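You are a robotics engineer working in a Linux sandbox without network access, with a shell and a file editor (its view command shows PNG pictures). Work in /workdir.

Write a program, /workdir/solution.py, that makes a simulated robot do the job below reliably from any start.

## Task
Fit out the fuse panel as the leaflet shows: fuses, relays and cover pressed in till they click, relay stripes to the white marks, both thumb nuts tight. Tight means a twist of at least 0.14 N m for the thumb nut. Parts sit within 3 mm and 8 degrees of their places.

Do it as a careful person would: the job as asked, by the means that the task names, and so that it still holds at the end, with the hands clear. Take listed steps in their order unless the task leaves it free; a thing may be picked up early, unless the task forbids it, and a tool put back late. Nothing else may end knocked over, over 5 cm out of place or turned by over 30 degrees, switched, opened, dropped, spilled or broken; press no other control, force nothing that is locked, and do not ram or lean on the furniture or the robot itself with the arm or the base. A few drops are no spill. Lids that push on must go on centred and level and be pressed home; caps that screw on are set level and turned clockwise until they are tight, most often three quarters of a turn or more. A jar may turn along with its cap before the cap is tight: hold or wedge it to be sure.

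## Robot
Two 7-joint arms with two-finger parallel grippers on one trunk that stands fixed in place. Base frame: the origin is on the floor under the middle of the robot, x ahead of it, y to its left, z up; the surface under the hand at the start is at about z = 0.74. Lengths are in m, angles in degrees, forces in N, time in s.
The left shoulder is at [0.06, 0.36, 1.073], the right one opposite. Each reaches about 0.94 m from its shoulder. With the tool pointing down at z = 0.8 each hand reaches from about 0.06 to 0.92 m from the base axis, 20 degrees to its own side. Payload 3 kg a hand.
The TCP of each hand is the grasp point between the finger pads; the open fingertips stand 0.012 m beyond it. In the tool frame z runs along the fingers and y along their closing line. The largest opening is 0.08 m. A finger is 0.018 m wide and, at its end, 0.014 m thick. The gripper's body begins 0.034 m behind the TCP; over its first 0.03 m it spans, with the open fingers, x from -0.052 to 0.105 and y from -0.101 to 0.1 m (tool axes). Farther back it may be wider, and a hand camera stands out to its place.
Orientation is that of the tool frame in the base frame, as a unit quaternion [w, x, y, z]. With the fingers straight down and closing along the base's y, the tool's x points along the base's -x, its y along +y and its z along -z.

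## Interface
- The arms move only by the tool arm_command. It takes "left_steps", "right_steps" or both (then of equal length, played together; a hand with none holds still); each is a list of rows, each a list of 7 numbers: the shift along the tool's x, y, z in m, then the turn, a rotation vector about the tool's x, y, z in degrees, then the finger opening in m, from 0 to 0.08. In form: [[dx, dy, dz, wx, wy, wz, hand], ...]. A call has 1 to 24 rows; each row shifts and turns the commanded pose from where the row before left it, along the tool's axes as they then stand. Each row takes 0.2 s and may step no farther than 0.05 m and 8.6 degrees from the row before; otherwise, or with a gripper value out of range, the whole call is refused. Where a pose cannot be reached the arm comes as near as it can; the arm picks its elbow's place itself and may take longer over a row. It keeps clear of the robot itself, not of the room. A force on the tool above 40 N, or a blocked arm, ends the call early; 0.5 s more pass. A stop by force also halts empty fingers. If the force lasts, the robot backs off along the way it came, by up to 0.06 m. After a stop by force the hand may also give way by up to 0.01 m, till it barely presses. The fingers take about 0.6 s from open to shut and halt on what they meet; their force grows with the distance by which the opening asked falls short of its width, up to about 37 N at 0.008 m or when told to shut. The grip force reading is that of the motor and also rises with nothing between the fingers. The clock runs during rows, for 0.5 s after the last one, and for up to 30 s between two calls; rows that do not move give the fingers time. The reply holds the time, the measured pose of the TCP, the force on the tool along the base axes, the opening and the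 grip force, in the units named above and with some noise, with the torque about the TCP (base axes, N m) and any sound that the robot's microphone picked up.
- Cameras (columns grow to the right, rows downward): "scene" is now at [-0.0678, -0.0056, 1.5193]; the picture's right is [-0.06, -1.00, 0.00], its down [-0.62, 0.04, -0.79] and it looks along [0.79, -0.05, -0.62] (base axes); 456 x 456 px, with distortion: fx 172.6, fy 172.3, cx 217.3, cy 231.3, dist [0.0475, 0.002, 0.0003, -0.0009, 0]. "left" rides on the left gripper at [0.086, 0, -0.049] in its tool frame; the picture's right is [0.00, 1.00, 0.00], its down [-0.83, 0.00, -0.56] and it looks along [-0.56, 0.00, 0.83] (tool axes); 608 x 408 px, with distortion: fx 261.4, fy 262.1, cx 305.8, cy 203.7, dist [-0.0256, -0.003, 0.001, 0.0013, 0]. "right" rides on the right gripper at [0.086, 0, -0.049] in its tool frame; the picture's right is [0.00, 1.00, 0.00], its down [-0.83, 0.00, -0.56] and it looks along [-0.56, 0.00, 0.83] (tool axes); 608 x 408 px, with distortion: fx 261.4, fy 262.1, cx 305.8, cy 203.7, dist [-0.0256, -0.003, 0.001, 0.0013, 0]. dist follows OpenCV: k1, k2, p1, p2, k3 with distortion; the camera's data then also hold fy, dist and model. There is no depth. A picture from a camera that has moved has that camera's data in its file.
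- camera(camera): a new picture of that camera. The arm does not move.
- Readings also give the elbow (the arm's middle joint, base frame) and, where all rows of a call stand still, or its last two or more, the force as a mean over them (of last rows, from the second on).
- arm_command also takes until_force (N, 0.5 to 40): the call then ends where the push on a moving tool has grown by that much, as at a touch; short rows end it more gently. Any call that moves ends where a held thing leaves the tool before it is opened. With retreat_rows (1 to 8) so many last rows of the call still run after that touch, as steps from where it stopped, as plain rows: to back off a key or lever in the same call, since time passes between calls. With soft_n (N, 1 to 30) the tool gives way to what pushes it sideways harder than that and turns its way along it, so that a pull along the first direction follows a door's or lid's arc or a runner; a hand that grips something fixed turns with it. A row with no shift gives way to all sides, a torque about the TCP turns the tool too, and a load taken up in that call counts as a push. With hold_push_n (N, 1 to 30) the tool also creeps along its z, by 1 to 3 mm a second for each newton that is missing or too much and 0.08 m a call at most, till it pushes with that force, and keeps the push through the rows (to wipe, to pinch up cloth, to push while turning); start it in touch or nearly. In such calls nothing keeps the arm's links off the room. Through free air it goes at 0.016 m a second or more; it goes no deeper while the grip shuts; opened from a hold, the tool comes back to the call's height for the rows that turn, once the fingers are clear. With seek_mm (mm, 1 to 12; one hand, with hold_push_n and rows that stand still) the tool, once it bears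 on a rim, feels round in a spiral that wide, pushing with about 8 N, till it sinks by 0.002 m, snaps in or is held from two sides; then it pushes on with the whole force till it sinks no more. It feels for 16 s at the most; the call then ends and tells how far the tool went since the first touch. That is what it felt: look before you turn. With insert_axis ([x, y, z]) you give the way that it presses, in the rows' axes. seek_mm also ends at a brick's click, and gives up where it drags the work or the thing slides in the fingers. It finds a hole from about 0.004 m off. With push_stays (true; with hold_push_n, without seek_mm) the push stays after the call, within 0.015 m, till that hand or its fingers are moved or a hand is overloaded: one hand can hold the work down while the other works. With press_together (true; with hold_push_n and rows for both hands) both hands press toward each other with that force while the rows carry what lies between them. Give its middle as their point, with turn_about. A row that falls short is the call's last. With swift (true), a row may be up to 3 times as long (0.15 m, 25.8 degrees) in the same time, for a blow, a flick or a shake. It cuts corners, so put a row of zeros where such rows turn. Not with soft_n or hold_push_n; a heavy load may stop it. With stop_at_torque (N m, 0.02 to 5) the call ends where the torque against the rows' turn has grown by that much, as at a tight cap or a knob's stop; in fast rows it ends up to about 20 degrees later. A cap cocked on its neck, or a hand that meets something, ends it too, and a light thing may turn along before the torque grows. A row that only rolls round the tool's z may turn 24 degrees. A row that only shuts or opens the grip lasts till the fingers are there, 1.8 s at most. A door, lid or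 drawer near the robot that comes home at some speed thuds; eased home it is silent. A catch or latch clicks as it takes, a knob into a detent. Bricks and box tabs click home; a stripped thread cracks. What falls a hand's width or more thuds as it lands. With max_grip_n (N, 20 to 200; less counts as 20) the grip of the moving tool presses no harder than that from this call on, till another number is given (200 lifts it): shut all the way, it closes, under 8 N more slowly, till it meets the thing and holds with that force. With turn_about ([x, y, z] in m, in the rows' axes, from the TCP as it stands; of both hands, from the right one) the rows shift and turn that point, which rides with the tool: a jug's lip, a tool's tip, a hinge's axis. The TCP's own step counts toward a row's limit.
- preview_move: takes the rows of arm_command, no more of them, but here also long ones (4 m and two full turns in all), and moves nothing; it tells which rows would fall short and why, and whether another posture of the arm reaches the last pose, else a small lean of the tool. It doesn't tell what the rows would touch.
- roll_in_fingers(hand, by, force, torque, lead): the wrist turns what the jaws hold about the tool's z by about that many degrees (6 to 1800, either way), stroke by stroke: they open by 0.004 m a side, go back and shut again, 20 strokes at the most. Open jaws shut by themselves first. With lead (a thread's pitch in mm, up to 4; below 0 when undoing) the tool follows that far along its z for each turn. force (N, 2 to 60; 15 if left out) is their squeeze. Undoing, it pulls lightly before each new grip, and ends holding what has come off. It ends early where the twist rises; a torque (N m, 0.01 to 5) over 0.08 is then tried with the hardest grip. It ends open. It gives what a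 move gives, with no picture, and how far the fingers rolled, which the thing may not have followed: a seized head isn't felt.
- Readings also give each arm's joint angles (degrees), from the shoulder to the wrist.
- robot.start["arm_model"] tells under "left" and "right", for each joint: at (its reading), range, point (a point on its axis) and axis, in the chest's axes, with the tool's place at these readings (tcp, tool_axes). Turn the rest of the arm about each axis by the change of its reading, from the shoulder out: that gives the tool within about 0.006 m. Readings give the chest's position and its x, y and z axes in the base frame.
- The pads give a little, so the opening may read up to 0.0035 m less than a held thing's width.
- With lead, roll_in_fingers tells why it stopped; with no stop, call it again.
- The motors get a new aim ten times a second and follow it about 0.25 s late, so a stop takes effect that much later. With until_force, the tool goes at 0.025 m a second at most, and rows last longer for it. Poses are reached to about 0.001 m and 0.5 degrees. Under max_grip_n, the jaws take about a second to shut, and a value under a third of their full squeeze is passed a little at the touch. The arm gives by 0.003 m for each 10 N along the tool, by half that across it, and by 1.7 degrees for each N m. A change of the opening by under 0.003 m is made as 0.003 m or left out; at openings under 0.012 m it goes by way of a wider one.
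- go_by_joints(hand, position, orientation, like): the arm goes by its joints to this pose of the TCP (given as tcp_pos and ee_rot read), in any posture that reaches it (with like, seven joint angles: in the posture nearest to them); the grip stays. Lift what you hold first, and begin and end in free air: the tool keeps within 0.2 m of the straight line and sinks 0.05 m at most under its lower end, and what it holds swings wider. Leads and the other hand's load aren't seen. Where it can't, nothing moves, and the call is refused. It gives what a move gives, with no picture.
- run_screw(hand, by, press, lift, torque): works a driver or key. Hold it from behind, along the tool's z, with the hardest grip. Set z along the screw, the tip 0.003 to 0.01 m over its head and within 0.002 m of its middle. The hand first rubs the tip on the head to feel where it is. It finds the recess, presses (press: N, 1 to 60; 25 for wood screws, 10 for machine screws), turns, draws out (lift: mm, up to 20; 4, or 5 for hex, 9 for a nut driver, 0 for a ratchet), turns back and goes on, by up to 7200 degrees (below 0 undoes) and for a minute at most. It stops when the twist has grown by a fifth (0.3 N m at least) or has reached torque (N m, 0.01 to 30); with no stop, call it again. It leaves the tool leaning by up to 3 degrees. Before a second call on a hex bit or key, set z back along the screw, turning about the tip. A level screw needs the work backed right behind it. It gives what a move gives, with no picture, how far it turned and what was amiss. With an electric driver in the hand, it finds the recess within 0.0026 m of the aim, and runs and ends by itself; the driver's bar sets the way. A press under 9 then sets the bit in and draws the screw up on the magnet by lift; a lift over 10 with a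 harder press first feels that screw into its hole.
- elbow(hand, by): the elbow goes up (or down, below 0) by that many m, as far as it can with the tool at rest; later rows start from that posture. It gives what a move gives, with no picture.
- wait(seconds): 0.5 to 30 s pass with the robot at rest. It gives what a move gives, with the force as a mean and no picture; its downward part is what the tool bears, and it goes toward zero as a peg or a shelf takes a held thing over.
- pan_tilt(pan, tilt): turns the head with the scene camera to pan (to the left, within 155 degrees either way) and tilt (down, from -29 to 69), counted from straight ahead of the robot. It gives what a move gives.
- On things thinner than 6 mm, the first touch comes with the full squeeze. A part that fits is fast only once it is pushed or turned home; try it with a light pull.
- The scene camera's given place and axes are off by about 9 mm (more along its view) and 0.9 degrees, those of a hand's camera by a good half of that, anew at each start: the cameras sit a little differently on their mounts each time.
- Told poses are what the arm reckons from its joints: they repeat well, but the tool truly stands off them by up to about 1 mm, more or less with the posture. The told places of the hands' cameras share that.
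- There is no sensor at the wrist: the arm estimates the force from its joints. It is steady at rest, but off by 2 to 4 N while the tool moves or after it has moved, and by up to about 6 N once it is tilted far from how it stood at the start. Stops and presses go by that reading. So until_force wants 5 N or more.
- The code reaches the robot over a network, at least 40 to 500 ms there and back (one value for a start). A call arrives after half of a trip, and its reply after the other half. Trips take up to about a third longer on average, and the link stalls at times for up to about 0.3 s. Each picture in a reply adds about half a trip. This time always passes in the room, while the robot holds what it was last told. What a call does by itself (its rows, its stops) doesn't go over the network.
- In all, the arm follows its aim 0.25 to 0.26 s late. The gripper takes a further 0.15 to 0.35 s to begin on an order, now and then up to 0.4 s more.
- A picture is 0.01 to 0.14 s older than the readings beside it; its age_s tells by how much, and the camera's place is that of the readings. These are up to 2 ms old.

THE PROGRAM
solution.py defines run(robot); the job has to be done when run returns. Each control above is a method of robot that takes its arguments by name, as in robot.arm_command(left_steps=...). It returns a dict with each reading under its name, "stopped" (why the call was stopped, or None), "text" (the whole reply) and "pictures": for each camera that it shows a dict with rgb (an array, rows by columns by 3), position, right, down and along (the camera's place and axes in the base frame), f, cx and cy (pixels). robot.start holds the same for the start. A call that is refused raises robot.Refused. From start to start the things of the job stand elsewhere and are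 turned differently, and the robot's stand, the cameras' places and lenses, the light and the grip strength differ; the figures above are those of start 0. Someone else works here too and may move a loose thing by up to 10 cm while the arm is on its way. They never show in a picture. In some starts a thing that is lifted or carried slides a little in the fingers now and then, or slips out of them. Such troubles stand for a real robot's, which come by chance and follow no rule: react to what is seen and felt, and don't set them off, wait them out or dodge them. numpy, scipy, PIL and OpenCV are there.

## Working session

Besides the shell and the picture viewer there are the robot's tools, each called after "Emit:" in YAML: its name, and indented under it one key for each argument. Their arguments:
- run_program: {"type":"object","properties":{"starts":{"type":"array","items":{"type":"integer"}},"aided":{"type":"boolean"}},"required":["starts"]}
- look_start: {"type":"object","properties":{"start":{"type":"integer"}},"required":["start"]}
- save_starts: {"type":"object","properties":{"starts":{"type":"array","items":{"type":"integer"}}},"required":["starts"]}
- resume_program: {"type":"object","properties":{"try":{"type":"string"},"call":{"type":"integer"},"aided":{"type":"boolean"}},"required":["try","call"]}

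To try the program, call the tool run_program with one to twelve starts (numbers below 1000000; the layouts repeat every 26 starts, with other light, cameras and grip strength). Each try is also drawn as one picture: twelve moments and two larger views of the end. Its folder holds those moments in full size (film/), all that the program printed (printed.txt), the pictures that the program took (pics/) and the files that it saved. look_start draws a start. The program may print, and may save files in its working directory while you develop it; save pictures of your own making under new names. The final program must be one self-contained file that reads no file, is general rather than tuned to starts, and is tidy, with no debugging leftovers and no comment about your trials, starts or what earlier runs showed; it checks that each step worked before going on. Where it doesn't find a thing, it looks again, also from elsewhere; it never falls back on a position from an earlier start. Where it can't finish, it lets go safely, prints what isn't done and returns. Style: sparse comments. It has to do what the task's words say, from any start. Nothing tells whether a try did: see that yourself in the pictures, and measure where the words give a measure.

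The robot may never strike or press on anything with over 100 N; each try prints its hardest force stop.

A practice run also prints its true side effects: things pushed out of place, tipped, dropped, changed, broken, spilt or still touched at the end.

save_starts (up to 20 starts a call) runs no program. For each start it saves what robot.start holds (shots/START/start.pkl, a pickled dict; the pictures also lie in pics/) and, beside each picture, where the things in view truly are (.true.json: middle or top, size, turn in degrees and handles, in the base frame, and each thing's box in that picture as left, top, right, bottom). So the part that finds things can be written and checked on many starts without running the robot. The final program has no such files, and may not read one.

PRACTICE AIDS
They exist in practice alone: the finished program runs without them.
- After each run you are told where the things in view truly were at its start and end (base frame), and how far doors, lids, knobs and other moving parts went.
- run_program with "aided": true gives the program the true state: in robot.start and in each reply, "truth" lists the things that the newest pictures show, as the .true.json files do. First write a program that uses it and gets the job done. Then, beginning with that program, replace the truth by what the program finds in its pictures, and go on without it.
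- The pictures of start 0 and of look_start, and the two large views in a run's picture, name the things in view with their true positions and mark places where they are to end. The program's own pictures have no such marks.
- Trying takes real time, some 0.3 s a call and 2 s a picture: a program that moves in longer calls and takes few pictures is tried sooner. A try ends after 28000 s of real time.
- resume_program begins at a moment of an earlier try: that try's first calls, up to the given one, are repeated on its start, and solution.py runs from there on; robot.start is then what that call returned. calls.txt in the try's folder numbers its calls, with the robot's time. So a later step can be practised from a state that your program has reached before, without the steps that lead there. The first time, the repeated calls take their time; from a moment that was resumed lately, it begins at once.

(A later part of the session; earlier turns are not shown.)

```bash
cd /workdir; cat src/e_find.py; cat src/b_arm.py
```

```text
# ---------------------------------------------------------------- finding parts

CUBE = frame(Rotation.create_group('O').as_matrix())
LYING, ON_EDGE, UPRIGHT = turn(Y, 90), turn(X, 90), turn(X, 180)
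LEVEL = np.array([0.01, 0.01, 0.004, 4, 4, 25])
RESTING = np.array([0.01, 0.01, 0.0003, 0.2, 0.2, 25])
FREE = np.array([0.01, 0.01, 0.01, 20, 20, 25])
STEADY = np.array([0.0005, 0.0003, 0.0005, 0.3, 0.5, 0.3])
SLIDING = np.array([0.005, 0.0003, 0.004, 0.4, 10, 0.4])
DOUBTFUL, LIKELY, SURE = 0.25, 0.4, 0.65


class Kind:
    """A sort of part.

    rests, yaws: the ways it can lie. twins: turns that leave its body looking alike.
    alike: turns that leave it fitting. downs: its axes that may point down when it is put aside.
    grips: frames with y along a line that the jaws can close on, and the half size of what they meet.
    """

    def __init__(self, name, shape, rests, yaws, twins, alike, downs, grips):
        self.name, self.family, self.shape = name, name.split()[-1], shape
        self.twins, self.alike = np.reshape(twins, (-1, 4, 4)), np.reshape(alike, (-1, 4, 4))
        self.downs, self.grips = np.array(downs), [(face, np.array(half)) for face, half in grips]
        self.body = Shape(shape.pieces[0], pitch=10 if self.family == 'cover' else 5)
        self.paint, self.half = shape.pieces[0].paint.split()[-1], shape.pieces[0].half
        self.rests = np.array([turn(Z, yaw) @ rest for rest in rests for yaw in yaws])
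        self.off_centre = -0.022 if self.family == 'cover' else 0  # keeps its end in the camera's view
        self.usual = {'fuse': 1.15, 'relay': 0.7, 'nut': 0.75}.get(self.family, 0.55)
        self.height = -carry(rests[0], shape.corners)[:, 2].min()


def plug_grips(shape):
    x, y, z = shape.pieces[0].half
    return [(np.eye(4), (x, y, z)), (turn(Z, 90), (y, x, z)), (ON_EDGE, (x, z, y))]


def fuse(colour):
    shape = fuse_shape('shaded ' + colour if 'shaded ' + colour in PAINTS else colour)
    return Kind(colour + ' fuse', shape, [LYING, ON_EDGE, UPRIGHT], range(0, 180, 30), turn(X, [0, 90, 180, 270]),
                turn(Z, [0, 180]), [X, -X],
                plug_grips(shape) + [(shift(5.9 * MM * Z) @ ON_EDGE, (0.0022, 0.0169, 0.0077))])


def relay(colour):
    shape = relay_shape('glossy black' if colour == 'black' else colour)
    kind = Kind(colour + ' relay', shape, [LYING, turn(Y, 65), turn(Y, 115)], np.arange(0, 180, 22.5), CUBE,
                np.eye(4), [X, -X, Y, -Y], plug_grips(shape))
    if colour == 'black':  # among dark things only its blades and stripe give it away
        shape.areas[shape.face_owner > 0] *= 3
        kind.body, kind.usual, kind.rests = shape, 1.0, np.vstack([kind.rests, turn(Z, 180) @ kind.rests])
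    return kind


FUSES = {colour: fuse(colour) for colour in ('green', 'yellow', 'orange', 'blue', 'red')}
RELAYS = {colour: relay(colour) for colour in ('black', 'blue', 'brown')}
THUMB_NUT = Kind('thumb nut', NUT, [UPRIGHT, LYING], range(0, 180, 30), turn(X, [0, 180]),
                 turn(Z, np.arange(0, 360, 20)), [Z],
                 [(turn(Z, yaw), (0.006, 0.0102, 0.0045)) for yaw in range(0, 180, 20)]
                 + [(shift(2 * MM * Z) @ ON_EDGE, (0.006, 0.0065, 0.006))])
MAIN_LINK = Kind('copper link', LINK, [UPRIGHT], [0], np.eye(4), turn(Z, [0, 180]), [Z],
                 [(np.eye(4), LINK.pieces[0].half)])
FUSE_COVER = Kind('fuse cover', COVER, [UPRIGHT], [0], np.eye(4), turn(Z, [0, 180]), [Z],
                  [(np.eye(4), COVER.pieces[0].half)])


class Part:
    """A part on the table; or, with the width that it is gripped by, in the frame of the tool that holds it."""

    def __init__(self, kind, pose, merit=0.0, width=0.0):
        self.kind, self.pose, self.merit, self.width = kind, pose, merit, width

    @property
    def boxes(self):
        return self.kind.shape.boxes.at(self.pose)

    def clashes(self, boxes):
        """Whether its core reaches into the boxes."""
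        return boxes.clearance(carry(self.pose, grid(*[[-0.6, 0, 0.6]] * 3) * self.kind.half)).min() < -MM


def best_views(views, point, screens, count=4):
    ring = point + grid([-0.008, 0.008], [-0.008, 0.008], [0.003])
    worth = [view.sees(ring, screens).mean() ** 2 * unit(spot(view.pose) - point)[2] / view.grain(point)
             for view in views]
    return [views[i] for i in np.argsort(worth)[::-1][:count] if worth[i] > 0.25 * max(worth)]


def focus(views, kind, paint, point, floor, screens):
    """The point near this one at which the paint gathers in all the views."""
    points = grid(point[0] + span(0.015, 0.003), point[1] + span(0.015, 0.003),
                  floor + kind.height + np.arange(0, 0.031, 0.003))
    ball = grid(*[span(0.0081, 0.004)] * 2, [0])
    ball = ball[length(ball) < 0.01]
    agreement = -2 * (points[:, 2] - floor) - 0.5 * ramp(screens.clearance(points) / kind.half.min(), 0.8, 0)
    for view in views:
        cloud = points[:, None] + 1.4 * ball @ view.pose[:3, :3].T
        agreement += view.paint(paint, cloud).mean(1) / len(views)
    return points[agreement.argmax()]


def laid_flat(poses, shape, floor):
    """The poses tipped onto their lowest face and set on the floor."""
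    axes = poses[np.arange(len(poses)), :3, np.abs(poses[:, 2, :3]).argmax(1)]
    lean = np.cross(axes * np.sign(axes[:, 2:]), Z)
    poses = frame((spin(unit(lean) * np.arcsin(length(lean))[:, None]) @ poses)[:, :3, :3], spot(poses))
    return shift((floor - carry(poses, shape.corners)[..., 2].min(1))[:, None] * Z) @ poses


def refine(views, kind, poses, slack, screens, floor):
    """Fit the body, then choose between the turns that leave it looking alike and fit the whole."""
    def fitted(shape, poses, reaches, count):
        if slack is RESTING:
            poses = laid_flat(poses, shape, floor)
        poses = poses[np.argsort(-rate(views, shape, poses, screens))[:count]]
        poses = align(views, shape, poses, slack, np.array(reaches) * MM, screens, floor=floor)
        merits = rate(views, shape, poses, screens)
        return Part(kind, poses[merits.argmax()], merits.max() / kind.usual)

    return fitted(kind.shape, fitted(kind.body, poses, [5, 4, 3, 2, 1.5], 6).pose @ kind.twins, [3, 2, 1.5, 1], 5)


def identify(views, kind, guess, floor, screens):
    """The part of this kind that best explains the views near the guessed pose."""
    screens = screens.near(spot(guess), 0.12)
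    views = best_views(views, spot(guess), screens)
    if not views:
        return Part(kind, guess, -1)
    if kind.family in ('link', 'cover'):
        poses = shift(grid([-4, 0, 4], [-4, 0, 4], [0]) * MM) @ guess
    else:
        centres = [focus(views, kind, paint, spot(guess), floor, screens) for paint in {kind.paint, kind.shape.paints[0]}]
        poses = np.vstack([*shift(np.unique(centres, axis=0))[:, None] @ kind.rests, guess[None]])
    poses = align(views, kind.body, poses, LEVEL, np.array([6, 5, 4]) * MM, screens, floor=floor)
    poses = poses[np.argsort(-rate(views, kind.body, poses, screens))[:6]]
    flat = refine(views, kind, poses, RESTING, screens, floor)
    leaning = refine(views, kind, poses, FREE, screens, floor)
    propped = screens.clearance(carry(leaning.pose, kind.shape.points)).min() < 3 * MM
    leaning.merit -= 0.08 if propped else 0.22
    return max(flat, leaning, key=lambda part: part.merit)


def follow(view, part, screens, handicap):
    """The part as one more view shows it, at the height it is known to have; None if it has left its place."""
    shape, screens = part.kind.shape, screens.near(spot(part.pose), 0.12)
    pose = align([view], shape, part.pose, [0.002, 0.002, 0.0003, 1, 1, 2], np.array([2.5, 2, 1.5, 1]) * MM, screens)
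    merit = rate([view], shape, pose, screens)[0] / part.kind.usual + handicap
    shown = view.sees(carry(part.pose, shape.face_points), screens).mean()
    return Part(part.kind, pose[0], merit) if merit > 0.3 * part.merit * shown - 0.05 else None


def find_held(view, load, trust):
    """The load's pose in the tool's frame; it counts as having slid if that fits the view better by the trust."""
    def fitted(poses, slack, reaches):
        return align([view], shape, poses, slack, np.array(reaches) * MM, axes=view.tool)

    shape, expected = load.kind.shape, view.tool @ load.pose
    slid = view.tool @ shift(grid([-5, 0, 5], [0], [-4, 0, 4]) * MM) @ load.pose
    slid = fitted(slid, SLIDING, [3, 2.5, 2, 1.5])
    slid = slid[np.argsort(-rate([view], shape, slid))[:2]]
    if load.kind.family == 'relay':
        slid = (slid[:, None] @ turn(Z, [0, 90, 180, 270])).reshape(-1, 4, 4)
    poses = np.vstack([fitted(expected, STEADY, [2.5, 2, 1.5, 1, 0.7]), fitted(slid, SLIDING, [1.5, 1, 0.7, 0.7])])
    merits = rate([view], shape, poses) / load.kind.usual
    merits[1:] -= trust + 0.008 * np.minimum(degrees_from(poses[1:, :3, 2] @ expected[:3, 2]), 15)
    return Part(load.kind, inverse(view.tool) @ poses[merits.argmax()], merits.max(), load.width)


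def brightness(views, points):
    seen = np.array([view.frames(points) for view in views])
    light = np.array([view.sample(view.hsv(), points)[..., 2] for view in views])
    return ((light * seen).sum(0) + 0.07) / (seen.sum(0) + 0.1)


def find_leaflet(views, panel):
    """By its two dark drawings, then by where its print lies still between the views."""
    patches = [grid([0], np.r_[-178:-90:20], [30, 45, 60]), grid([0], np.r_[-35:50:20], [30, 45, 60]),
               np.vstack([grid([0], [-198, -78, -62, 72], [25, 45, 65]), grid([0], np.r_[-180:50:40], [9])])]
    poses = panel @ shift(grid(0.23 + span(0.1, 0.007), span(0.3, 0.007), [0]))
    levels = [brightness(views, carry(poses @ SLOPE, patch * MM)).mean(1) for patch in patches]
    steps = grid(span(0.018, 0.002), [0], span(8, 1))
    poses = poses[(levels[2] - np.maximum(*levels[:2])).argmax()] @ shift(steps * X) @ turn(Z, steps[:, 2])
    points = carry(poses @ SLOPE, grid([0], np.r_[-195:195:5], np.r_[15:150:6]) * MM)
    prints = np.array([view.sample(view.rgb[..., 1] - cv2.blur(view.rgb[..., 1], (15, 15)), points)
                       * view.frames(points) for view in views])
    pose = poses[((prints.sum(0) ** 2).sum(1) / (prints ** 2).sum((0, 2))).argmax()]
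    spots = grid([0], np.r_[-202:74:2], np.r_[15:80:3]) * MM
    ink = ramp(brightness(views, carry(pose @ SLOPE, spots)), 0.6, 0.4) + 1e-9
    return pose @ shift(np.clip(ink @ spots[:, 1] / ink.sum() + 0.0685, -0.008, 0.008) * Y)


class Bench:
    """What is known of the things on the table."""

    def __init__(self, panel, table):
        self.panel, self.table = panel, table
        self.stands, self.rest, self.leaflet = Boxes(), Boxes(), Boxes()
        self.loose, self.fitted = [], []

    def supports(self):
        return sum((part.boxes for part in self.fitted), (PANEL.boxes + LOOM).at(self.panel) + self.stands)

    def fixtures(self):
        return Boxes() if self.panel is None else self.supports() + self.leaflet

    def obstacles(self, without=None):
        return sum((part.boxes for part in self.loose if part is not without), self.fixtures())

    def floor(self, point):
        """Height of the table, or of the top of the panel or link rest if the point is well over that."""
        ledges = boxes_of(PANEL.pieces[:2]).at(self.panel) + self.rest
        over = (np.abs(carry(ledges.back, point)) < ledges.halves[:, 0] - 0.004)[:, :2].all(1)
        return (spot(ledges.poses)[over, 2] + ledges.halves[over, 0, 2]).max(initial=self.table)

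    def handicap(self, part):
        """The merit that a black or clear part loses by lying on the dark panel."""
        loss = {'black': 0.2, 'glass': 0.6 * bool(self.fitted)}.get(part.kind.paint, 0)
        return loss * (self.floor(spot(part.pose)) > self.table)

    def identify(self, views, kind, guess):
        fixtures = self.fixtures()
        part = identify(views, kind, guess, self.floor(spot(guess)), fixtures)
        centre, solids = spot(part.pose), boxes_of([PANEL.pieces[0], PANEL.pieces[-1]]).at(self.panel)
        afloat = centre[2] > self.table + 0.03 and self.supports().clearance(centre) > 0.03
        buried = kind is not FUSE_COVER and fixtures.clearance(centre) < -2 * MM
        if (afloat or buried or part.clashes(self.stands)
                or (solids + self.leaflet).clearance(spot(part.boxes.poses)).min() < -2.5 * MM):
            part.merit = -1
        if kind.family == 'fuse' and (kind.paint != 'red' or LOOM.at(self.panel).clearance(centre) > 0.012):
            part.merit /= 0.65 + 0.35 * ramp(abs(part.pose[2, 0]), 0.2, 0.7)  # on its edge or end it shows less
        part.merit += self.handicap(part)
        if boxes_of([p for p in PANEL.pieces if p.paint == kind.paint]).at(self.panel).clearance(centre) < 0.012:
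            part.merit -= 0.45
        return part

    def find_stands(self, views):
        overhead, self.stands = Overhead(views, self.table), Boxes()
        self.leaflet = LEAFLET.at(find_leaflet(views, self.panel))
        for shape in (FUSE_RACK, RELAY_RACK, LINK_REST):
            pose, _ = overhead.locate(shape.pieces[:1], 0, range(-90, 90, 5), self.fixtures())
            pose = align(best_views(views, spot(pose) + 0.02 * Z, Boxes()), shape, pose,
                         [0.01, 0.01, 1e-4, 0.01, 0.01, 5], np.array([6, 4, 2, 2]) * MM)[0]
            self.stands += shape.boxes.at(pose)
        self.rest = LINK_REST.boxes.at(pose)

    def search(self, views, overhead, kind, count, fixtures):
        """Whatever might be a part of this kind."""
        parts = []
        if kind is FUSE_COVER:
            for height in (0.025, 0.025, 0.06):
                guess = overhead.locate(COVER.pieces, height - 0.02, range(-90, 90, 5), fixtures)[0]
                parts.append(self.identify(views, kind, guess @ shift(0.015 * Z) @ UPRIGHT))
                fixtures += COVER.boxes.at(guess)
            return parts
        if kind is MAIN_LINK:
            guesses = [overhead.locate(LINK.pieces[:1], height, range(-90, 90, 8), rim=0.007)[0]
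                       for height in (0.0155, 0.0015, 0.031)]
        else:
            guesses = [shift(point) for height, spare in ((0.008, 4), (0.028, 2), (0.048, 1))
                       for point in overhead.blobs(kind.paint, height, fixtures)[:count + spare]]
        for guess in guesses:
            if all(length((spot(guess) - spot(part.pose))[:2]) > 0.02 for part in parts if part.merit > 0.7):
                parts.append(self.identify(views, kind, guess @ UPRIGHT))
        return parts

    def take_stock(self, views, wanted):
        """Find the wanted parts afresh; where two are seen in one place, the surer one counts."""
        overhead, fixtures = Overhead(views, self.table, self.leaflet), self.fixtures()
        found = [part for kind, count in collections.Counter(wanted).items()
                 for part in self.search(views, overhead, kind, count, fixtures)]
        self.loose = []
        for part in sorted(found, key=lambda part: -part.merit):
            if part.merit > DOUBTFUL and not any(part.clashes(other.boxes) for other in self.loose):
                if part.merit > SURE or len(self.of_kind(part.kind)) < wanted.count(part.kind):
                    self.loose.append(part)

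    def known(self, part):
        return any(part.clashes(other.boxes) for other in self.loose if other.merit > SURE)

    def forget(self, part):
        self.loose = [other for other in self.loose if other is not part]

    def of_kind(self, kind):
        return [part for part in self.loose if part.kind is kind]

# ---------------------------------------------------------------- arms

class Chain:
    """Joint model of one arm."""

    EASY = np.radians([10, 30, 0, 110, 0, 50, -45])
    STRAIN = np.array([0.3, 0, 1.0, 0, 0.25, 0, 0.02])

    def __init__(self, start, side):
        model = start['arm_model'][side]
        chest = frame(np.transpose(start['chest axes']), start['chest position'])
        self.zero = np.radians(model['at'])
        self.low, self.high = np.radians(np.array(model['range']) + [8, -8]).T
        self.low[3] = np.radians(40)
        self.axes = unit(np.array(model['axis'])) @ chest[:3, :3].T
        self.points = carry(chest, model['point'])
        self.tool = chest @ spin(rotation_vector(frame(np.transpose(model['tool_axes']))))
        self.tool[:3, 3] = carry(chest, model['tcp'])
        self.skew = np.cross(np.eye(3), self.axes[:, None])
        self.sign, self.refused = np.sign(self.points[1, 1]), []

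    def forward(self, q):
        rotation, origin = np.eye(3), np.zeros((len(q), 3))
        axes, points = np.empty((2, len(q), 7, 3))
        angle = (q - self.zero)[..., None, None]
        steps = np.eye(3) + np.sin(angle) * self.skew + (1 - np.cos(angle)) * (self.skew @ self.skew)
        for i, point in enumerate(self.points):
            axes[:, i], points[:, i] = rotation @ self.axes[i], rotation @ point + origin
            rotation = rotation @ steps[:, i]
            origin = points[:, i] - rotation @ point
        return frame(rotation, origin) @ self.tool, axes, points

    def descend(self, goals, q, rounds=40):
        for i in range(rounds):
            tool, axes, points = self.forward(q)
            miss = np.hstack([3 * (spot(goals) - spot(tool)), rotation_vector(goals @ inverse(tool))])
            slope = np.concatenate([3 * np.cross(axes, spot(tool)[:, None] - points), axes], -1)
            ease = self.STRAIN * (self.EASY - q)
            ease += 3 * (np.maximum(self.low + 0.45 - q, 0) - np.maximum(q - self.high + 0.45, 0))
            ease *= 0.3 * (i < rounds - 8)
            normal = np.swapaxes(slope, 1, 2) @ slope + 0.002 * np.eye(6)
            rest = miss[..., None] - np.swapaxes(slope, 1, 2) @ ease[..., None]
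            step = ease + (slope @ np.linalg.solve(normal, rest))[..., 0]
            q = np.clip(q + step / np.maximum(1, np.abs(step).max(1, keepdims=True) / 0.4), self.low, self.high)
        distance, angle = apart(goals, self.forward(q)[0])
        cramp = np.maximum(0.45 - np.minimum(q - self.low, self.high - q), 0)
        strain = (self.STRAIN * (q - self.EASY) ** 2 + 3 * cramp ** 2).sum(1)
        return q, np.where((distance < MM) & (angle < 0.5), strain, np.inf)

    def solve(self, goals):
        """The easiest posture for each goal and its strain, infinite where out of reach."""
        goals = goals.reshape(-1, 4, 4)
        seeds = np.tile(self.EASY, (len(goals), 2, 1))
        seeds[..., 6] = np.radians([-130, 40])
        q, strain = self.descend(np.repeat(goals, 2, 0), seeds.reshape(-1, 7))
        best = 2 * np.arange(len(goals)) + strain.reshape(-1, 2).argmin(1)
        across = np.maximum(-self.sign * spot(goals)[:, 1] - 0.3 * spot(goals)[:, 0], 0)
        strain = np.where(across < 0.1, strain[best] + (across / 0.06) ** 2, np.inf)
        for pose in self.refused:
            distance, angle = apart(goals, pose)
            strain[(distance < 0.03) & (angle < 35)] = np.inf
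        return q[best], strain


class Arm:
    def __init__(self, robot, side, state):
        self.robot, self.side, self.state = robot, side, state
        self.sign = 1 if side == 'left' else -1
        self.chain = Chain(robot.start, side)
        self.camera = Camera(robot.start['pictures'][side], self.pose)
        self.opening = min(self.width, 0.08)
        self.load, self.clicks = None, 0

    @property
    def pose(self):
        w, x, y, z = self.state[self.side + '_ee_rot']
        return frame(Rotation.from_quat([x, y, z, w]).as_matrix(), self.state[self.side + '_tcp_pos'])

    @property
    def height(self):
        return self.state[self.side + '_tcp_pos'][2]

    @property
    def joints(self):
        return np.radians(self.state[self.side + '_joint angles'])

    @property
    def width(self):
        return self.state[self.side + '_grip_width']

    def free_roll(self, joints):
        """How many degrees the wrist can roll back and on, about the tool's z, from that posture."""
        tool, axes, _ = self.chain.forward(joints[None])
        room = np.degrees([joints[6] - self.chain.low[6], self.chain.high[6] - joints[6]]) - 15
        return room if axes[0, 6] @ tool[0, :3, 2] > 0 else room[::-1]

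    def play(self, steps, **options):
        """Run steps in the tool's axes (m, degrees); returns why they stopped early, if they did."""
        rows = [[*map(float, step), float(self.opening)] for step in steps]
        for i in range(0, len(rows), 24):
            self.state.update(self.robot.arm_command(**{self.side + '_steps': rows[i:i + 24]}, **options))
            self.clicks += any(word in self.state['text'].partition('heard')[2] for word in ('snap', 'click'))
            if self.state['stopped']:
                break
        return self.state['stopped']

    def move(self, goal, step=0.03, rest=0, **options):
        """Straight to the goal; returns why it stopped early, if it did."""
        way = inverse(self.pose) @ goal
        twist = rotation_vector(way)
        count = int(max(1, np.ceil(length(spot(way)) / step), np.ceil(np.degrees(length(twist)) / 8)))
        steps = [[*spin(twist * i / count)[:3, :3].T @ spot(way) / count, *np.degrees(twist) / count]
                 for i in range(count)]
        return self.play(steps + [np.zeros(6)] * rest, **options)

    def rise(self, height, **options):
        return self.move(shift(height * Z) @ self.pose, **options)

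    def roll(self, degrees, step, **options):
        count = int(np.ceil(abs(degrees) / step))
        return self.play([[0, 0, 0, 0, 0, degrees / count]] * count, **options)

    def settle(self, goal, **options):
        """Down to the goal in two moves; the second makes up for what the first has missed."""
        halfway = shift(max(self.height - spot(goal)[2], 0) / 2 * Z) @ goal
        return self.move(halfway, step=0.012, **options) or self.move(goal, step=0.006, **options)

    def swing(self, goal, posture):
        x, y, z, w = Rotation.from_matrix(goal[:3, :3]).as_quat().tolist()
        try:
            self.state.update(self.robot.go_by_joints(
                hand=self.side, position=spot(goal).tolist(), orientation=[w, x, y, z],
                like=np.degrees(posture).tolist()))
        except self.robot.Refused:
            return False
        return not self.state['stopped']

    def grip(self, opening, **options):
        self.opening = min(opening, 0.08)
        self.play([np.zeros(6)], **options)

    def holds(self):
        return self.load is not None and abs(self.width + MM - self.load.width) < 4 * MM

    def look(self):
        self.play([np.zeros(6)])
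        return View(self.robot.camera(camera=self.side)['pictures'][self.side], self.camera, self.width)
```

```bash
cd /workdir; cat src/f_plan.py; cat src/a_head.py
```

```text
# ---------------------------------------------------------------- planning

class Seat:
    """A part's place on the panel: x, y, z of its body's middle, and its yaw.

    Heights over that: entry, where it first can touch the panel; mouth, below which it has found its way
    in; proud, where the hand may let go. play: how far off it may be offered. All in mm.
    """

    def __init__(self, name, kind, place, yaw, entry, mouth, proud, play):
        self.name, self.kind = name, kind
        self.pose = shift(np.multiply(place, MM)) @ turn(Z, yaw) @ UPRIGHT
        self.entry, self.mouth, self.proud, self.play = entry * MM, mouth * MM, proud * MM, play * MM


# In the leaflet's order.
SEATS = [
    *[Seat(f'{colour} relay {i + 1}', RELAYS[colour], (*RELAY_SOCKETS[i], 44), 90, 10, 9.6, 0, 2)
      for i, colour in enumerate(('black', 'blue', 'black', 'brown'))],
    *[Seat(f'{colour} fuse {i + 1}', FUSES[colour], (*FUSE_SLOTS[i], 44.5), 90, 10.5, 10.8, 0, 2.3)
      for i, colour in enumerate(('green', 'yellow', 'orange', 'yellow', 'blue', 'green', 'red', 'yellow'))],
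    Seat('main link', MAIN_LINK, (*np.mean(STUDS, 0), 30.5), 0, 11, 7.8, 5, 1.4),
    *[Seat(f'thumb nut {i + 1}', THUMB_NUT, (*stud, 40.5), 0, 8, 10, 5, 1.4) for i, stud in enumerate(STUDS)],
    Seat('fuse cover', FUSE_COVER, (0, 0, 41), 90, 35, 4.8, 0, 2.3)]

BODY_CLOUD = np.vstack([HAND.skin(0.016), WRIST.skin(0.06)])
PAD = grid(np.r_[-7.5:8:3], [0], np.r_[-4.5:12:1]) * MM
LEANS = np.vstack([downward(0, np.arange(-42, 21, 2)), downward() @ turn(X, [-22, -11, 11, 22])])
HOVER = 0.045
EASY_GRIP, HOPELESS = 1.8, -9
Grasp = collections.namedtuple('Grasp', 'score arm tool opening load grip askew')


def finger_cloud(opening):
    return np.vstack([finger_boxes(opening).skin(0.01), finger_tips(opening).skin(0.0036)])


def grasps(part, face, half, askew):
    """Tool poses that put the pads on a pair of the part's faces."""
    target, tools = part.pose @ face, []
    line = target[:3, 1]
    lines = [line, unit(line * [1, 1, 0])][:1 + (abs(line[2]) > 0.08)]
    offsets = {'nut': [0], 'link': [0, 8, -8], 'cover': [22, -22, 60, -60]}.get(
        part.kind.family, [0, 5, -5] if askew else [0, 2.5, -2.5, 5, -5, 8.5, -8.5, 10.5, -10.5])
    bites = [-4, 2, 5, 9.3] if askew else [-12, -9, -6, -3, 0, 2, 4, 5.5, 7, 8.2, 9.3]
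    if part.kind is MAIN_LINK:
        bites = [5.5, 9.3]
    if askew:
        skews = span(45, 15) if part.kind.family in ('fuse', 'relay') else [0]
        lines = [(turn(Z, heading(line) + skew) @ turn(Y, slant))[:3, 0] for skew, slant in grid(skews, [0, -7, 7])]
    for closing in [side * line for line in lines for side in (1, -1)]:
        down = unit(closing * closing[2] - Z)
        base = frame(np.c_[np.cross(closing, down), closing, down], spot(target))
        local = inverse(base) @ target
        square = (np.degrees(np.arctan2(local[2, 0], local[0, 0])) + 45) % 90 - 45
        pitches = [square] + [pitch for pitch in range(-40, 21, 10) if abs(pitch - square) > 4]
        pitch, along, bite = grid([-42, -30, -15, 0, 14, 23] if askew else pitches, offsets, bites).T
        depth = (8 - bite) * MM - np.abs(local[2, :3]) @ half
        tools.append(base @ shift(np.c_[along * MM, 0 * along, depth]) @ turn(Y, -pitch) @ shift(-8 * MM * Z))
    return np.vstack(tools)


def kept_above(tools, floor, opening):
    """The tool poses with their fingertips raised to the floor, each only once."""
    sunk = np.maximum(floor - carry(tools, finger_tips(opening).corners().reshape(-1, 3))[..., 2].min(1), 0)
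    down = unit(tools[:, :3, 1] * tools[:, 2:3, 1] - Z)
    tools = shift(sunk[:, None] * down / down[:, 2:]) @ tools
    return tools[np.unique(np.round(tools[:, :3] * [50, 50, 50, 1000]).reshape(-1, 12), True, axis=0)[1]]


def pad_areas(tools, target, half):
    """In mm2, how much of the box's faces the worse-placed pad meets."""
    margins = half - np.abs(carry(inverse(target) @ tools[:, None], PAD + np.reshape([1, -1], (2, 1, 1)) * half[1] * Y))
    return 3 * (ramp(margins[..., 0], -MM, MM) * ramp(margins[..., 2], -MM, MM)).sum(2).min(1)


def end_on(held):
    """Whether a pad bears on the end that goes in; blades can bite into it and cling."""
    return np.abs(held[..., 1, 2]) > 0.5


def squared(held, face):
    """The part's pose in the tool's frame once the jaws have centred it."""
    target = held @ face
    line = target[:3, 1] * np.sign(target[1, 1])
    return frame((spin(np.cross(line, Y)) @ target)[:3, :3], spot(target) * [1, 0, 1]) @ inverse(face)


def best_lean(kind, held):
    """For loads: how far they are left from lying properly, in degrees, and the lean of the tool for that."""
    misfit = degrees_from(-((LEANS[:, None] @ held)[..., 2, :3] @ kind.downs.T).min(-1))
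    return misfit.min(0), LEANS[misfit.argmin(0)]


def handover(load, margin=0.0):
    """The taking hand's pose in the giving hand's frame, to hold the load by its head; None if it can't."""
    kind, axis = load.kind, load.pose[:3, 2]
    angle = degrees_from(axis[2])
    if angle < 84 or abs(axis[1]) > 0.15 or (axis[0] < 0 and angle < 170) or kind is MAIN_LINK:
        return None
    across = unit(np.cross(axis, Y))
    head = frame(np.c_[across, np.cross(axis, across), axis], spot(load.pose) - kind.half[2] * axis)
    if kind is THUMB_NUT:
        return head @ turn(Z, 90) @ shift(-2 * MM * Z) if angle > 170 else None
    if kind.family != 'relay' and abs(load.pose[1, 1]) < 0.9:
        return None
    takers = head @ shift(-np.outer([3, 4, 5], Z) * MM) @ turn(Y, -max(98 - angle, 0))
    gaps = (finger_boxes(load.width) + finger_tips(load.width)).gaps(takers, finger_cloud(load.width + 0.006))
    return takers[np.argmax(gaps > min(2 * MM, gaps.max() - 1e-6))] if gaps.max() > 1.2 * MM + margin else None


class Planner:
    def __init__(self, bench, arms):
        self.bench, self.arms = bench, arms

    def room(self, tools, opening, without=None, load=None):
        """For each tool pose, the least gap between the hand, with its load, and the things on the table."""
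        obstacles, table = self.bench.obstacles(without), self.bench.table
        fingers = finger_cloud(opening)
        if load is not None:
            fingers = np.vstack([fingers, load.boxes.skin(0.015)])
        lowest = [carry(tools, cloud)[..., 2].min(1) - table for cloud in (fingers, BODY_CLOUD)]
        return np.min([obstacles.gaps(tools, fingers, 0.03), obstacles.gaps(tools, BODY_CLOUD, 0.035) - 4 * MM,
                       np.maximum(5 * lowest[0], lowest[0]), lowest[1] - 3 * MM], 0)

    def seating(self, arm, load, seat, margin=-1.5 * MM):
        """The load's pose at its seat, turned to suit the arm; None if this grip can't put it there."""
        kind = load.kind
        if degrees_from(load.pose[2, 2]) > (4 if kind is THUMB_NUT else 16):
            return None
        if abs(spot(load.pose)[0] - kind.off_centre) > 0.012 or kind.family == 'fuse' and abs(load.pose[1, 1]) < 0.9:
            return None
        places = self.bench.panel @ seat.pose @ kind.alike
        tools = shift(seat.proud * Z) @ places @ inverse(load.pose)
        postures, strain = arm.chain.solve(tools)
        if kind is THUMB_NUT:
            strain += [0.05 * abs(arm.free_roll(posture)[0] - 10) for posture in postures]
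        strain[np.minimum(self.room(tools, load.width), self.room(tools, load.width + 0.008)) < margin] = np.inf
        best = strain.argmin()
        return places[best] if np.isfinite(strain[best]) else None

    def can_finish(self, arm, load, seat):
        """Whether the load can go to its seat from this grip, at once or by way of the other hand."""
        if self.seating(arm, load, seat, -0.3 * MM) is not None:
            return True
        taker = handover(load)
        other = self.arms[arm is self.arms[0]]
        return taker is not None and self.seating(
            other, Part(load.kind, inverse(taker) @ load.pose, width=load.width), seat) is not None

    def assess(self, part, grip, tools, failed, askew):
        """Those of the tool poses that will do for this grip, as grasps for either arm."""
        kind, (face, half), options = part.kind, grip, []
        floor = self.bench.table - 0.5 * MM if kind is MAIN_LINK else self.bench.floor(spot(part.pose)) + 1.8 * MM
        tools = kept_above(tools, floor, 2 * half[1] + 0.014)
        areas, held = pad_areas(tools, part.pose @ face, half), inverse(tools) @ part.pose
        x, y, z = np.moveaxis(np.abs(carry(held, kind.shape.boxes.skin(0.004))), -1, 0)
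        widths = np.where(kind is THUMB_NUT, 2 * half[1], 2 * (y * (x < 0.011) * (z < 0.0126)).max(1))
        skews = degrees_from(np.abs((held @ face)[:, 1, 1]))
        keep = (areas > 16) & (widths < 2 * half[1] + (5 + 0.7 * skews) * MM)
        tools, areas, held, widths, skews = (a[keep] for a in (tools, areas, held, widths, skews))
        rooms = np.empty((3, len(tools)))
        for width in np.unique(np.round(widths, 3)):
            alike = np.round(widths, 3) == width
            rooms[:, alike] = [self.room(tools[alike], width + 2 * gap, part) / MM for gap in (0.007, 0.003, 0)]
        rooms = np.minimum(rooms[:2], rooms[2])
        usable = np.flatnonzero(rooms.max(0) > -3)
        if not len(usable):
            return options
        ease = 0.4 * np.minimum(rooms, 4) + np.minimum(rooms, 0) + [[0.6], [0]]
        scores = (ease.max(0) + 0.6 * np.log2(np.minimum(areas, 160) / 25) - degrees_from(-tools[:, 2, 2]) / 40
                  - skews / 40 - 15 * np.abs(spot(held)[:, 0] - kind.off_centre) - best_lean(kind, held)[0] / 25
                  - end_on(held) * (0.6 + 0.7 * spot(face).any()))
        for pose in failed:
            distance, angle = apart(tools, pose)
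            scores -= 1.5 * (distance < 0.02) * (angle < 25)
        _, first, group = np.unique(np.round(8 * tools[usable, :3, 1:3]).reshape(-1, 6), True, True, axis=0)
        for arm in self.arms:
            totals = scores[usable] - 0.4 * arm.chain.solve(tools[usable[first]])[1][group.ravel()]
            for i in np.argsort(-totals)[:min(np.isfinite(totals).sum(), 600)]:
                total, i = totals[i], usable[i]
                load = Part(kind, held[i], width=widths[i]) if askew else Part(
                    kind, squared(held[i], face), width=2 * half[1])
                options.append(Grasp(total, arm, tools[i], widths[i] + (0.014, 0.006)[ease[:, i].argmax()], load,
                                     grip, askew))
        return options

    def options(self, part, failed, askew):
        """Ways to pick the part up, square to its faces or askew; the best first."""
        options = [option for grip in part.kind.grips if abs((part.pose @ grip[0])[2, 1]) < 0.6
                   for option in self.assess(part, grip, grasps(part, *grip, askew), failed, askew)]
        return sorted(options, key=lambda option: -option.score)

    def varied(self, part, options, failed):
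        """The grasps together with chance variants of the best ones; the best first."""
        chance, tip = np.random.default_rng(0), shift(0.01 * Z)
        for spread in (1, 0.6, 0.4):
            options = sorted(options, key=lambda option: -option.score)
            for grip in part.kind.grips:
                leaders = [option for option in options if option.grip is grip][:16]
                if leaders and leaders[0].score > options[0].score - 2.5:
                    steps = spread * chance.normal(size=(250, 6)) * [0.0025, 0.001, 0.0015, 0.05, 0.06, 0.1]
                    tools = np.resize([option.tool for option in leaders], (250, 4, 4)) @ tip
                    tools = tools @ shift(steps[:, :3]) @ spin(steps[:, 3:]) @ inverse(tip)
                    options += self.assess(part, grip, tools, failed, True)
        return sorted(options, key=lambda option: -option.score)

    @staticmethod
    def reachable(grasp):
        return np.isfinite(grasp.arm.chain.solve(np.array([grasp.tool @ shift(-HOVER * Z), grasp.tool]))[1]).all()

    def grasp(self, part, seat=None, failed=()):
        """The best way to pick the part up, if possible one that leads on to the seat; None if there is none."""
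        square = self.options(part, failed, False)
        best = next(filter(self.reachable, square[:60]), None)
        if best is None or best.score < EASY_GRIP:
            best = next(filter(self.reachable, self.varied(
                part, square + self.options(part, failed, True), failed)[:100]), best)
        onward = (option for option in square if seat and best and option.score > best.score - 2.2
                  and (option.load.pose[2, 2] > 0.95 or handover(option.load, 2 * MM) is not None))
        return next((option for option in itertools.islice(onward, 40)
                     if self.reachable(option) and self.can_finish(option.arm, option.load, seat)), best)

    def grip_ease(self, part):
        grasp = self.grasp(part)
        return min(grasp.score, EASY_GRIP) if grasp else HOPELESS

    def crowded(self, part):
        """Whether the parts that go in before it would leave too little room to pick this one up."""
        bench = copy.copy(self.bench)
        turn_comes = max(i for i, seat in enumerate(SEATS) if seat.kind is part.kind)
        bench.fitted = [Part(seat.kind, bench.panel @ seat.pose) for seat in SEATS[:turn_comes]]
        if all(other.boxes.clearance(spot(part.pose)) > 0.125 for other in bench.fitted):
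            return False
        later = Planner(bench, self.arms).grip_ease(part)
        return later < 0 or later < self.grip_ease(part) - 0.5

    def blocker(self, part):
        """A loose neighbour that is in the way of gripping the part and can be moved."""
        bench, ease = copy.copy(self.bench), self.grip_ease(part)
        for other in self.bench.loose:
            if other is not part and other.kind is not MAIN_LINK and other.boxes.clearance(spot(part.pose)) < 0.11:
                bench.loose = [thing for thing in self.bench.loose if thing is not other]
                if min(Planner(bench, self.arms).grip_ease(part), self.grip_ease(other)) > ease + 0.8:
                    return other

    def slide(self, part, ease):
        """A free way along the table that leaves the part easier to grip, with an arm and a fingertip hold for it."""
        obstacles, cloud, bench = self.bench.obstacles(part), part.boxes.skin(0.005), copy.copy(self.bench)
        bench.loose = [other for other in bench.loose if other is not part]
        paths = shift(turn(Z, np.arange(0, 360, 15))[:, None, :3, 0] * np.arange(0, 0.081, 0.005)[:, None])
        gaps = obstacles.gaps(paths.reshape(-1, 4, 4), cloud).reshape(paths.shape[:2])
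        free = np.minimum.accumulate(gaps, 1) > min(gaps[0, 0], 0) - 2.5 * MM
        ways, gaps = (a[:, 3::2][free[:, 3::2]] for a in (spot(paths), gaps))
        promise = gaps - 0.1 * length(ways) - 0.4 * np.maximum(length((spot(part.pose) + ways)[:, :2]) - 0.8, 0)
        tried, best = np.empty((0, 3)), None
        for way in ways[np.argsort(-promise)]:
            if len(tried) < 10 and (length(tried - way) > 0.009).all() and (hold := self.fingertip_hold(part, way)):
                tried = np.vstack([tried, way])
                gain = Planner(bench, self.arms).grip_ease(Part(part.kind, shift(way) @ part.pose)) - ease
                if gain > 0.8:
                    ease, best = ease + gain - 0.6, (way, *hold)
        return best

    def fingertip_hold(self, part, way):
        """An arm and a pose in which its shut fingertips can bear on the part's top all along the way."""
        up = np.abs(part.pose[2, :3]).argmax()
        top = spot(part.pose) + part.pose[:3, up] * np.sign(part.pose[2, up]) * part.kind.half[up]
        leans = np.vstack([downward(0, [0, -15, 15, -30, 30]), downward() @ turn(X, [-15, 15, -30, 30])])
        tools = (turn(Z, np.arange(0, 360, 15))[:, None] @ leans).reshape(-1, 4, 4)
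        tips = carry(tools, finger_tips(0).corners().reshape(-1, 3))
        lowest = tips[..., 2:] < tips[..., 2:].min(1, keepdims=True) + 0.5 * MM
        tools = shift(top - (tips * lowest).sum(1) / lowest.sum(1)) @ tools
        room = np.min([self.room(shift(share * way) @ tools, 0, part) for share in (0, 0.5, 1)], 0)
        tools, room = tools[room > 0], room[room > 0]
        holds = []
        for arm in self.arms * bool(len(tools)):
            strain = np.maximum(*(arm.chain.solve(shift(offset) @ tools)[1] for offset in (way, HOVER * Z)))
            costs = 0.4 * strain + degrees_from(-tools[:, 2, 2]) / 40 - np.minimum(room / MM, 6) / 3
            holds.append((costs.min(), arm, tools[costs.argmin()]))
        cost, *hold = min(holds, key=lambda hold: hold[0], default=[np.inf])
        return hold if np.isfinite(cost) else None

    def siding(self, arm):
        """A tool pose that puts the load down in the clear, lying the way that is easiest to take up."""
        load = arm.load
        lean = best_lean(load.kind, load.pose[None])[1][0]
        cloud = load.boxes.skin(0.015)
        lowest = carry(lean, np.vstack([cloud, finger_cloud(load.width + 0.02), BODY_CLOUD]))[:, 2].min()
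        x, y, yaw = grid(np.r_[0.40:0.55:0.02], span(0.4, 0.02), range(0, 360, 30)).T
        tools = shift(np.c_[x, y, 0 * x + self.bench.table + MM - lowest]) @ turn(Z, yaw) @ lean
        costs = 4 * np.hypot(3 * (x - 0.46), y) - 60 * self.bench.obstacles().gaps(tools, cloud)
        costs += (tools @ load.pose)[:, 0, 2]
        best = np.argsort(costs)
        tools, costs = (a[np.r_[best[:40], best[40:1000:16]]] for a in (tools, costs))
        postures, strain = arm.chain.solve(tools)
        costs += 0.4 * strain + 10 * (self.room(tools, load.width + 0.02) < 0)
        return tools[costs.argmin()]

    def lookouts(self, point, distance):
        """An arm and two poses from which its camera sees the point well, from different sides."""
        yaw, pitch = grid(range(0, 360, 30), [0, -22, 12]).T
        fixtures, best = self.bench.fixtures(), (np.inf, None, None)
        ring = point + grid([-0.015, 0.015], [-0.015, 0.015], [0.005])
        for arm in self.arms:
            tools = aimed(arm, point, distance, yaw, pitch)
            postures, strain = arm.chain.solve(tools)
            eyes = spot(tools @ arm.camera.mount)
            hidden = np.array([fixtures.hide(ring, eye).any(0).mean() for eye in eyes])
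            costs = np.where(self.room(tools, 0.08) > 0.015, 0.5 * strain + np.abs(pitch) / 40 + 2 * hidden, np.inf)
            rays = unit(eyes - point)
            pairs = costs + costs[:, None] + np.abs(degrees_from(rays @ rays.T) - 55) / 10
            pairs += 0.02 * np.abs(postures - arm.joints).sum(1)[:, None]
            order = list(np.unravel_index(pairs.argmin(), pairs.shape))
            if pairs.min() < best[0]:
                best = pairs.min(), arm, tools[order]
        if best[1] is None:
            raise Setback('it is out of reach')
        return best[1:]

    def clear_swing(self, arm, postures):
        """Whether the hand stays clear while the joints go evenly from each posture to the next."""
        path = np.vstack([np.linspace(a, b, int(np.abs(b - a).max() / 0.06) + 4) for a, b in zip(postures, postures[1:])])
        return self.room(arm.chain.forward(path)[0], arm.width, load=arm.load).min() > 0.018


def aimed(arm, point, distance, yaw, pitch):
    """The tool pose that has the point in the middle of the camera's picture."""
    camera = downward(yaw, pitch) @ arm.camera.mount
    return shift(point - distance * camera[..., :3, 2] - spot(camera)) @ downward(yaw, pitch)
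"""Fit out the fuse panel: four relays, eight fuses, the main link with its thumb nuts, the cover.

The hand cameras are calibrated on the panel's lettering, and known shapes are matched to their
pictures to find every part. A relay or fuse is picked up as it lies and passed to the other hand,
which takes it by the head and presses it in.
"""
import collections
import contextlib
import copy
import functools
import itertools

import cv2
import numpy as np
from scipy.optimize import least_squares
from scipy.spatial.transform import Rotation

MM = 0.001
X, Y, Z = np.eye(3)


class Setback(Exception):
    """A step did not work out."""


# ---------------------------------------------------------------- poses (4 x 4, also in stacks)

def frame(axes=np.eye(3), origin=(0, 0, 0)):
    axes, origin = np.asarray(axes, float), np.asarray(origin, float)
    pose = np.zeros(np.broadcast_shapes(axes.shape[:-2], origin.shape[:-1]) + (4, 4))
    pose[..., :3, :3], pose[..., :3, 3], pose[..., 3, 3] = axes, origin, 1
    return pose


def shift(offset):
    return frame(origin=offset)


def spin(vector):
    vector = np.asarray(vector, float)
    return frame(Rotation.from_rotvec(vector.reshape(-1, 3)).as_matrix().reshape(vector.shape + (3,)))


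def turn(axis, degrees):
    return spin(np.radians(degrees)[..., None] * axis)


def inverse(pose):
    axes = np.swapaxes(pose[..., :3, :3], -1, -2)
    return frame(axes, -(axes @ pose[..., :3, 3:])[..., 0])


def carry(pose, points):
    points = np.asarray(points, float)
    moved = points @ np.swapaxes(pose[..., :3, :3], -1, -2)
    return moved + (pose[..., :3, 3] if points.ndim == 1 else pose[..., None, :3, 3])


def spot(pose):
    return pose[..., :3, 3]


def rotation_vector(pose):
    return Rotation.from_matrix(pose[..., :3, :3]).as_rotvec()


def heading(vector):
    return np.degrees(np.arctan2(vector[..., 1], vector[..., 0]))


def length(vector):
    return np.linalg.norm(vector, axis=-1)


def unit(vector):
    return vector / np.maximum(length(vector), 1e-9)[..., None]


def degrees_from(cosine):
    return np.degrees(np.arccos(np.clip(cosine, -1, 1)))


def apart(a, b):
    """Distance and angle between two poses."""
    cosine = ((a[..., :3, :3] * b[..., :3, :3]).sum((-1, -2)) - 1) / 2
    return length(spot(a) - spot(b)), degrees_from(cosine)


def downward(yaw=0.0, pitch=0.0):
    """Tool pointing down, its camera facing along yaw; pitch lowers the camera's side."""
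    return turn(Z, yaw) @ turn(Y, 180 - np.asarray(pitch))


def grid(*ranges):
    return np.stack(np.meshgrid(*ranges, indexing='ij'), -1).reshape(-1, len(ranges)).astype(float)


def span(half, step):
    return np.arange(-(half // step), half // step + 1) * step
```

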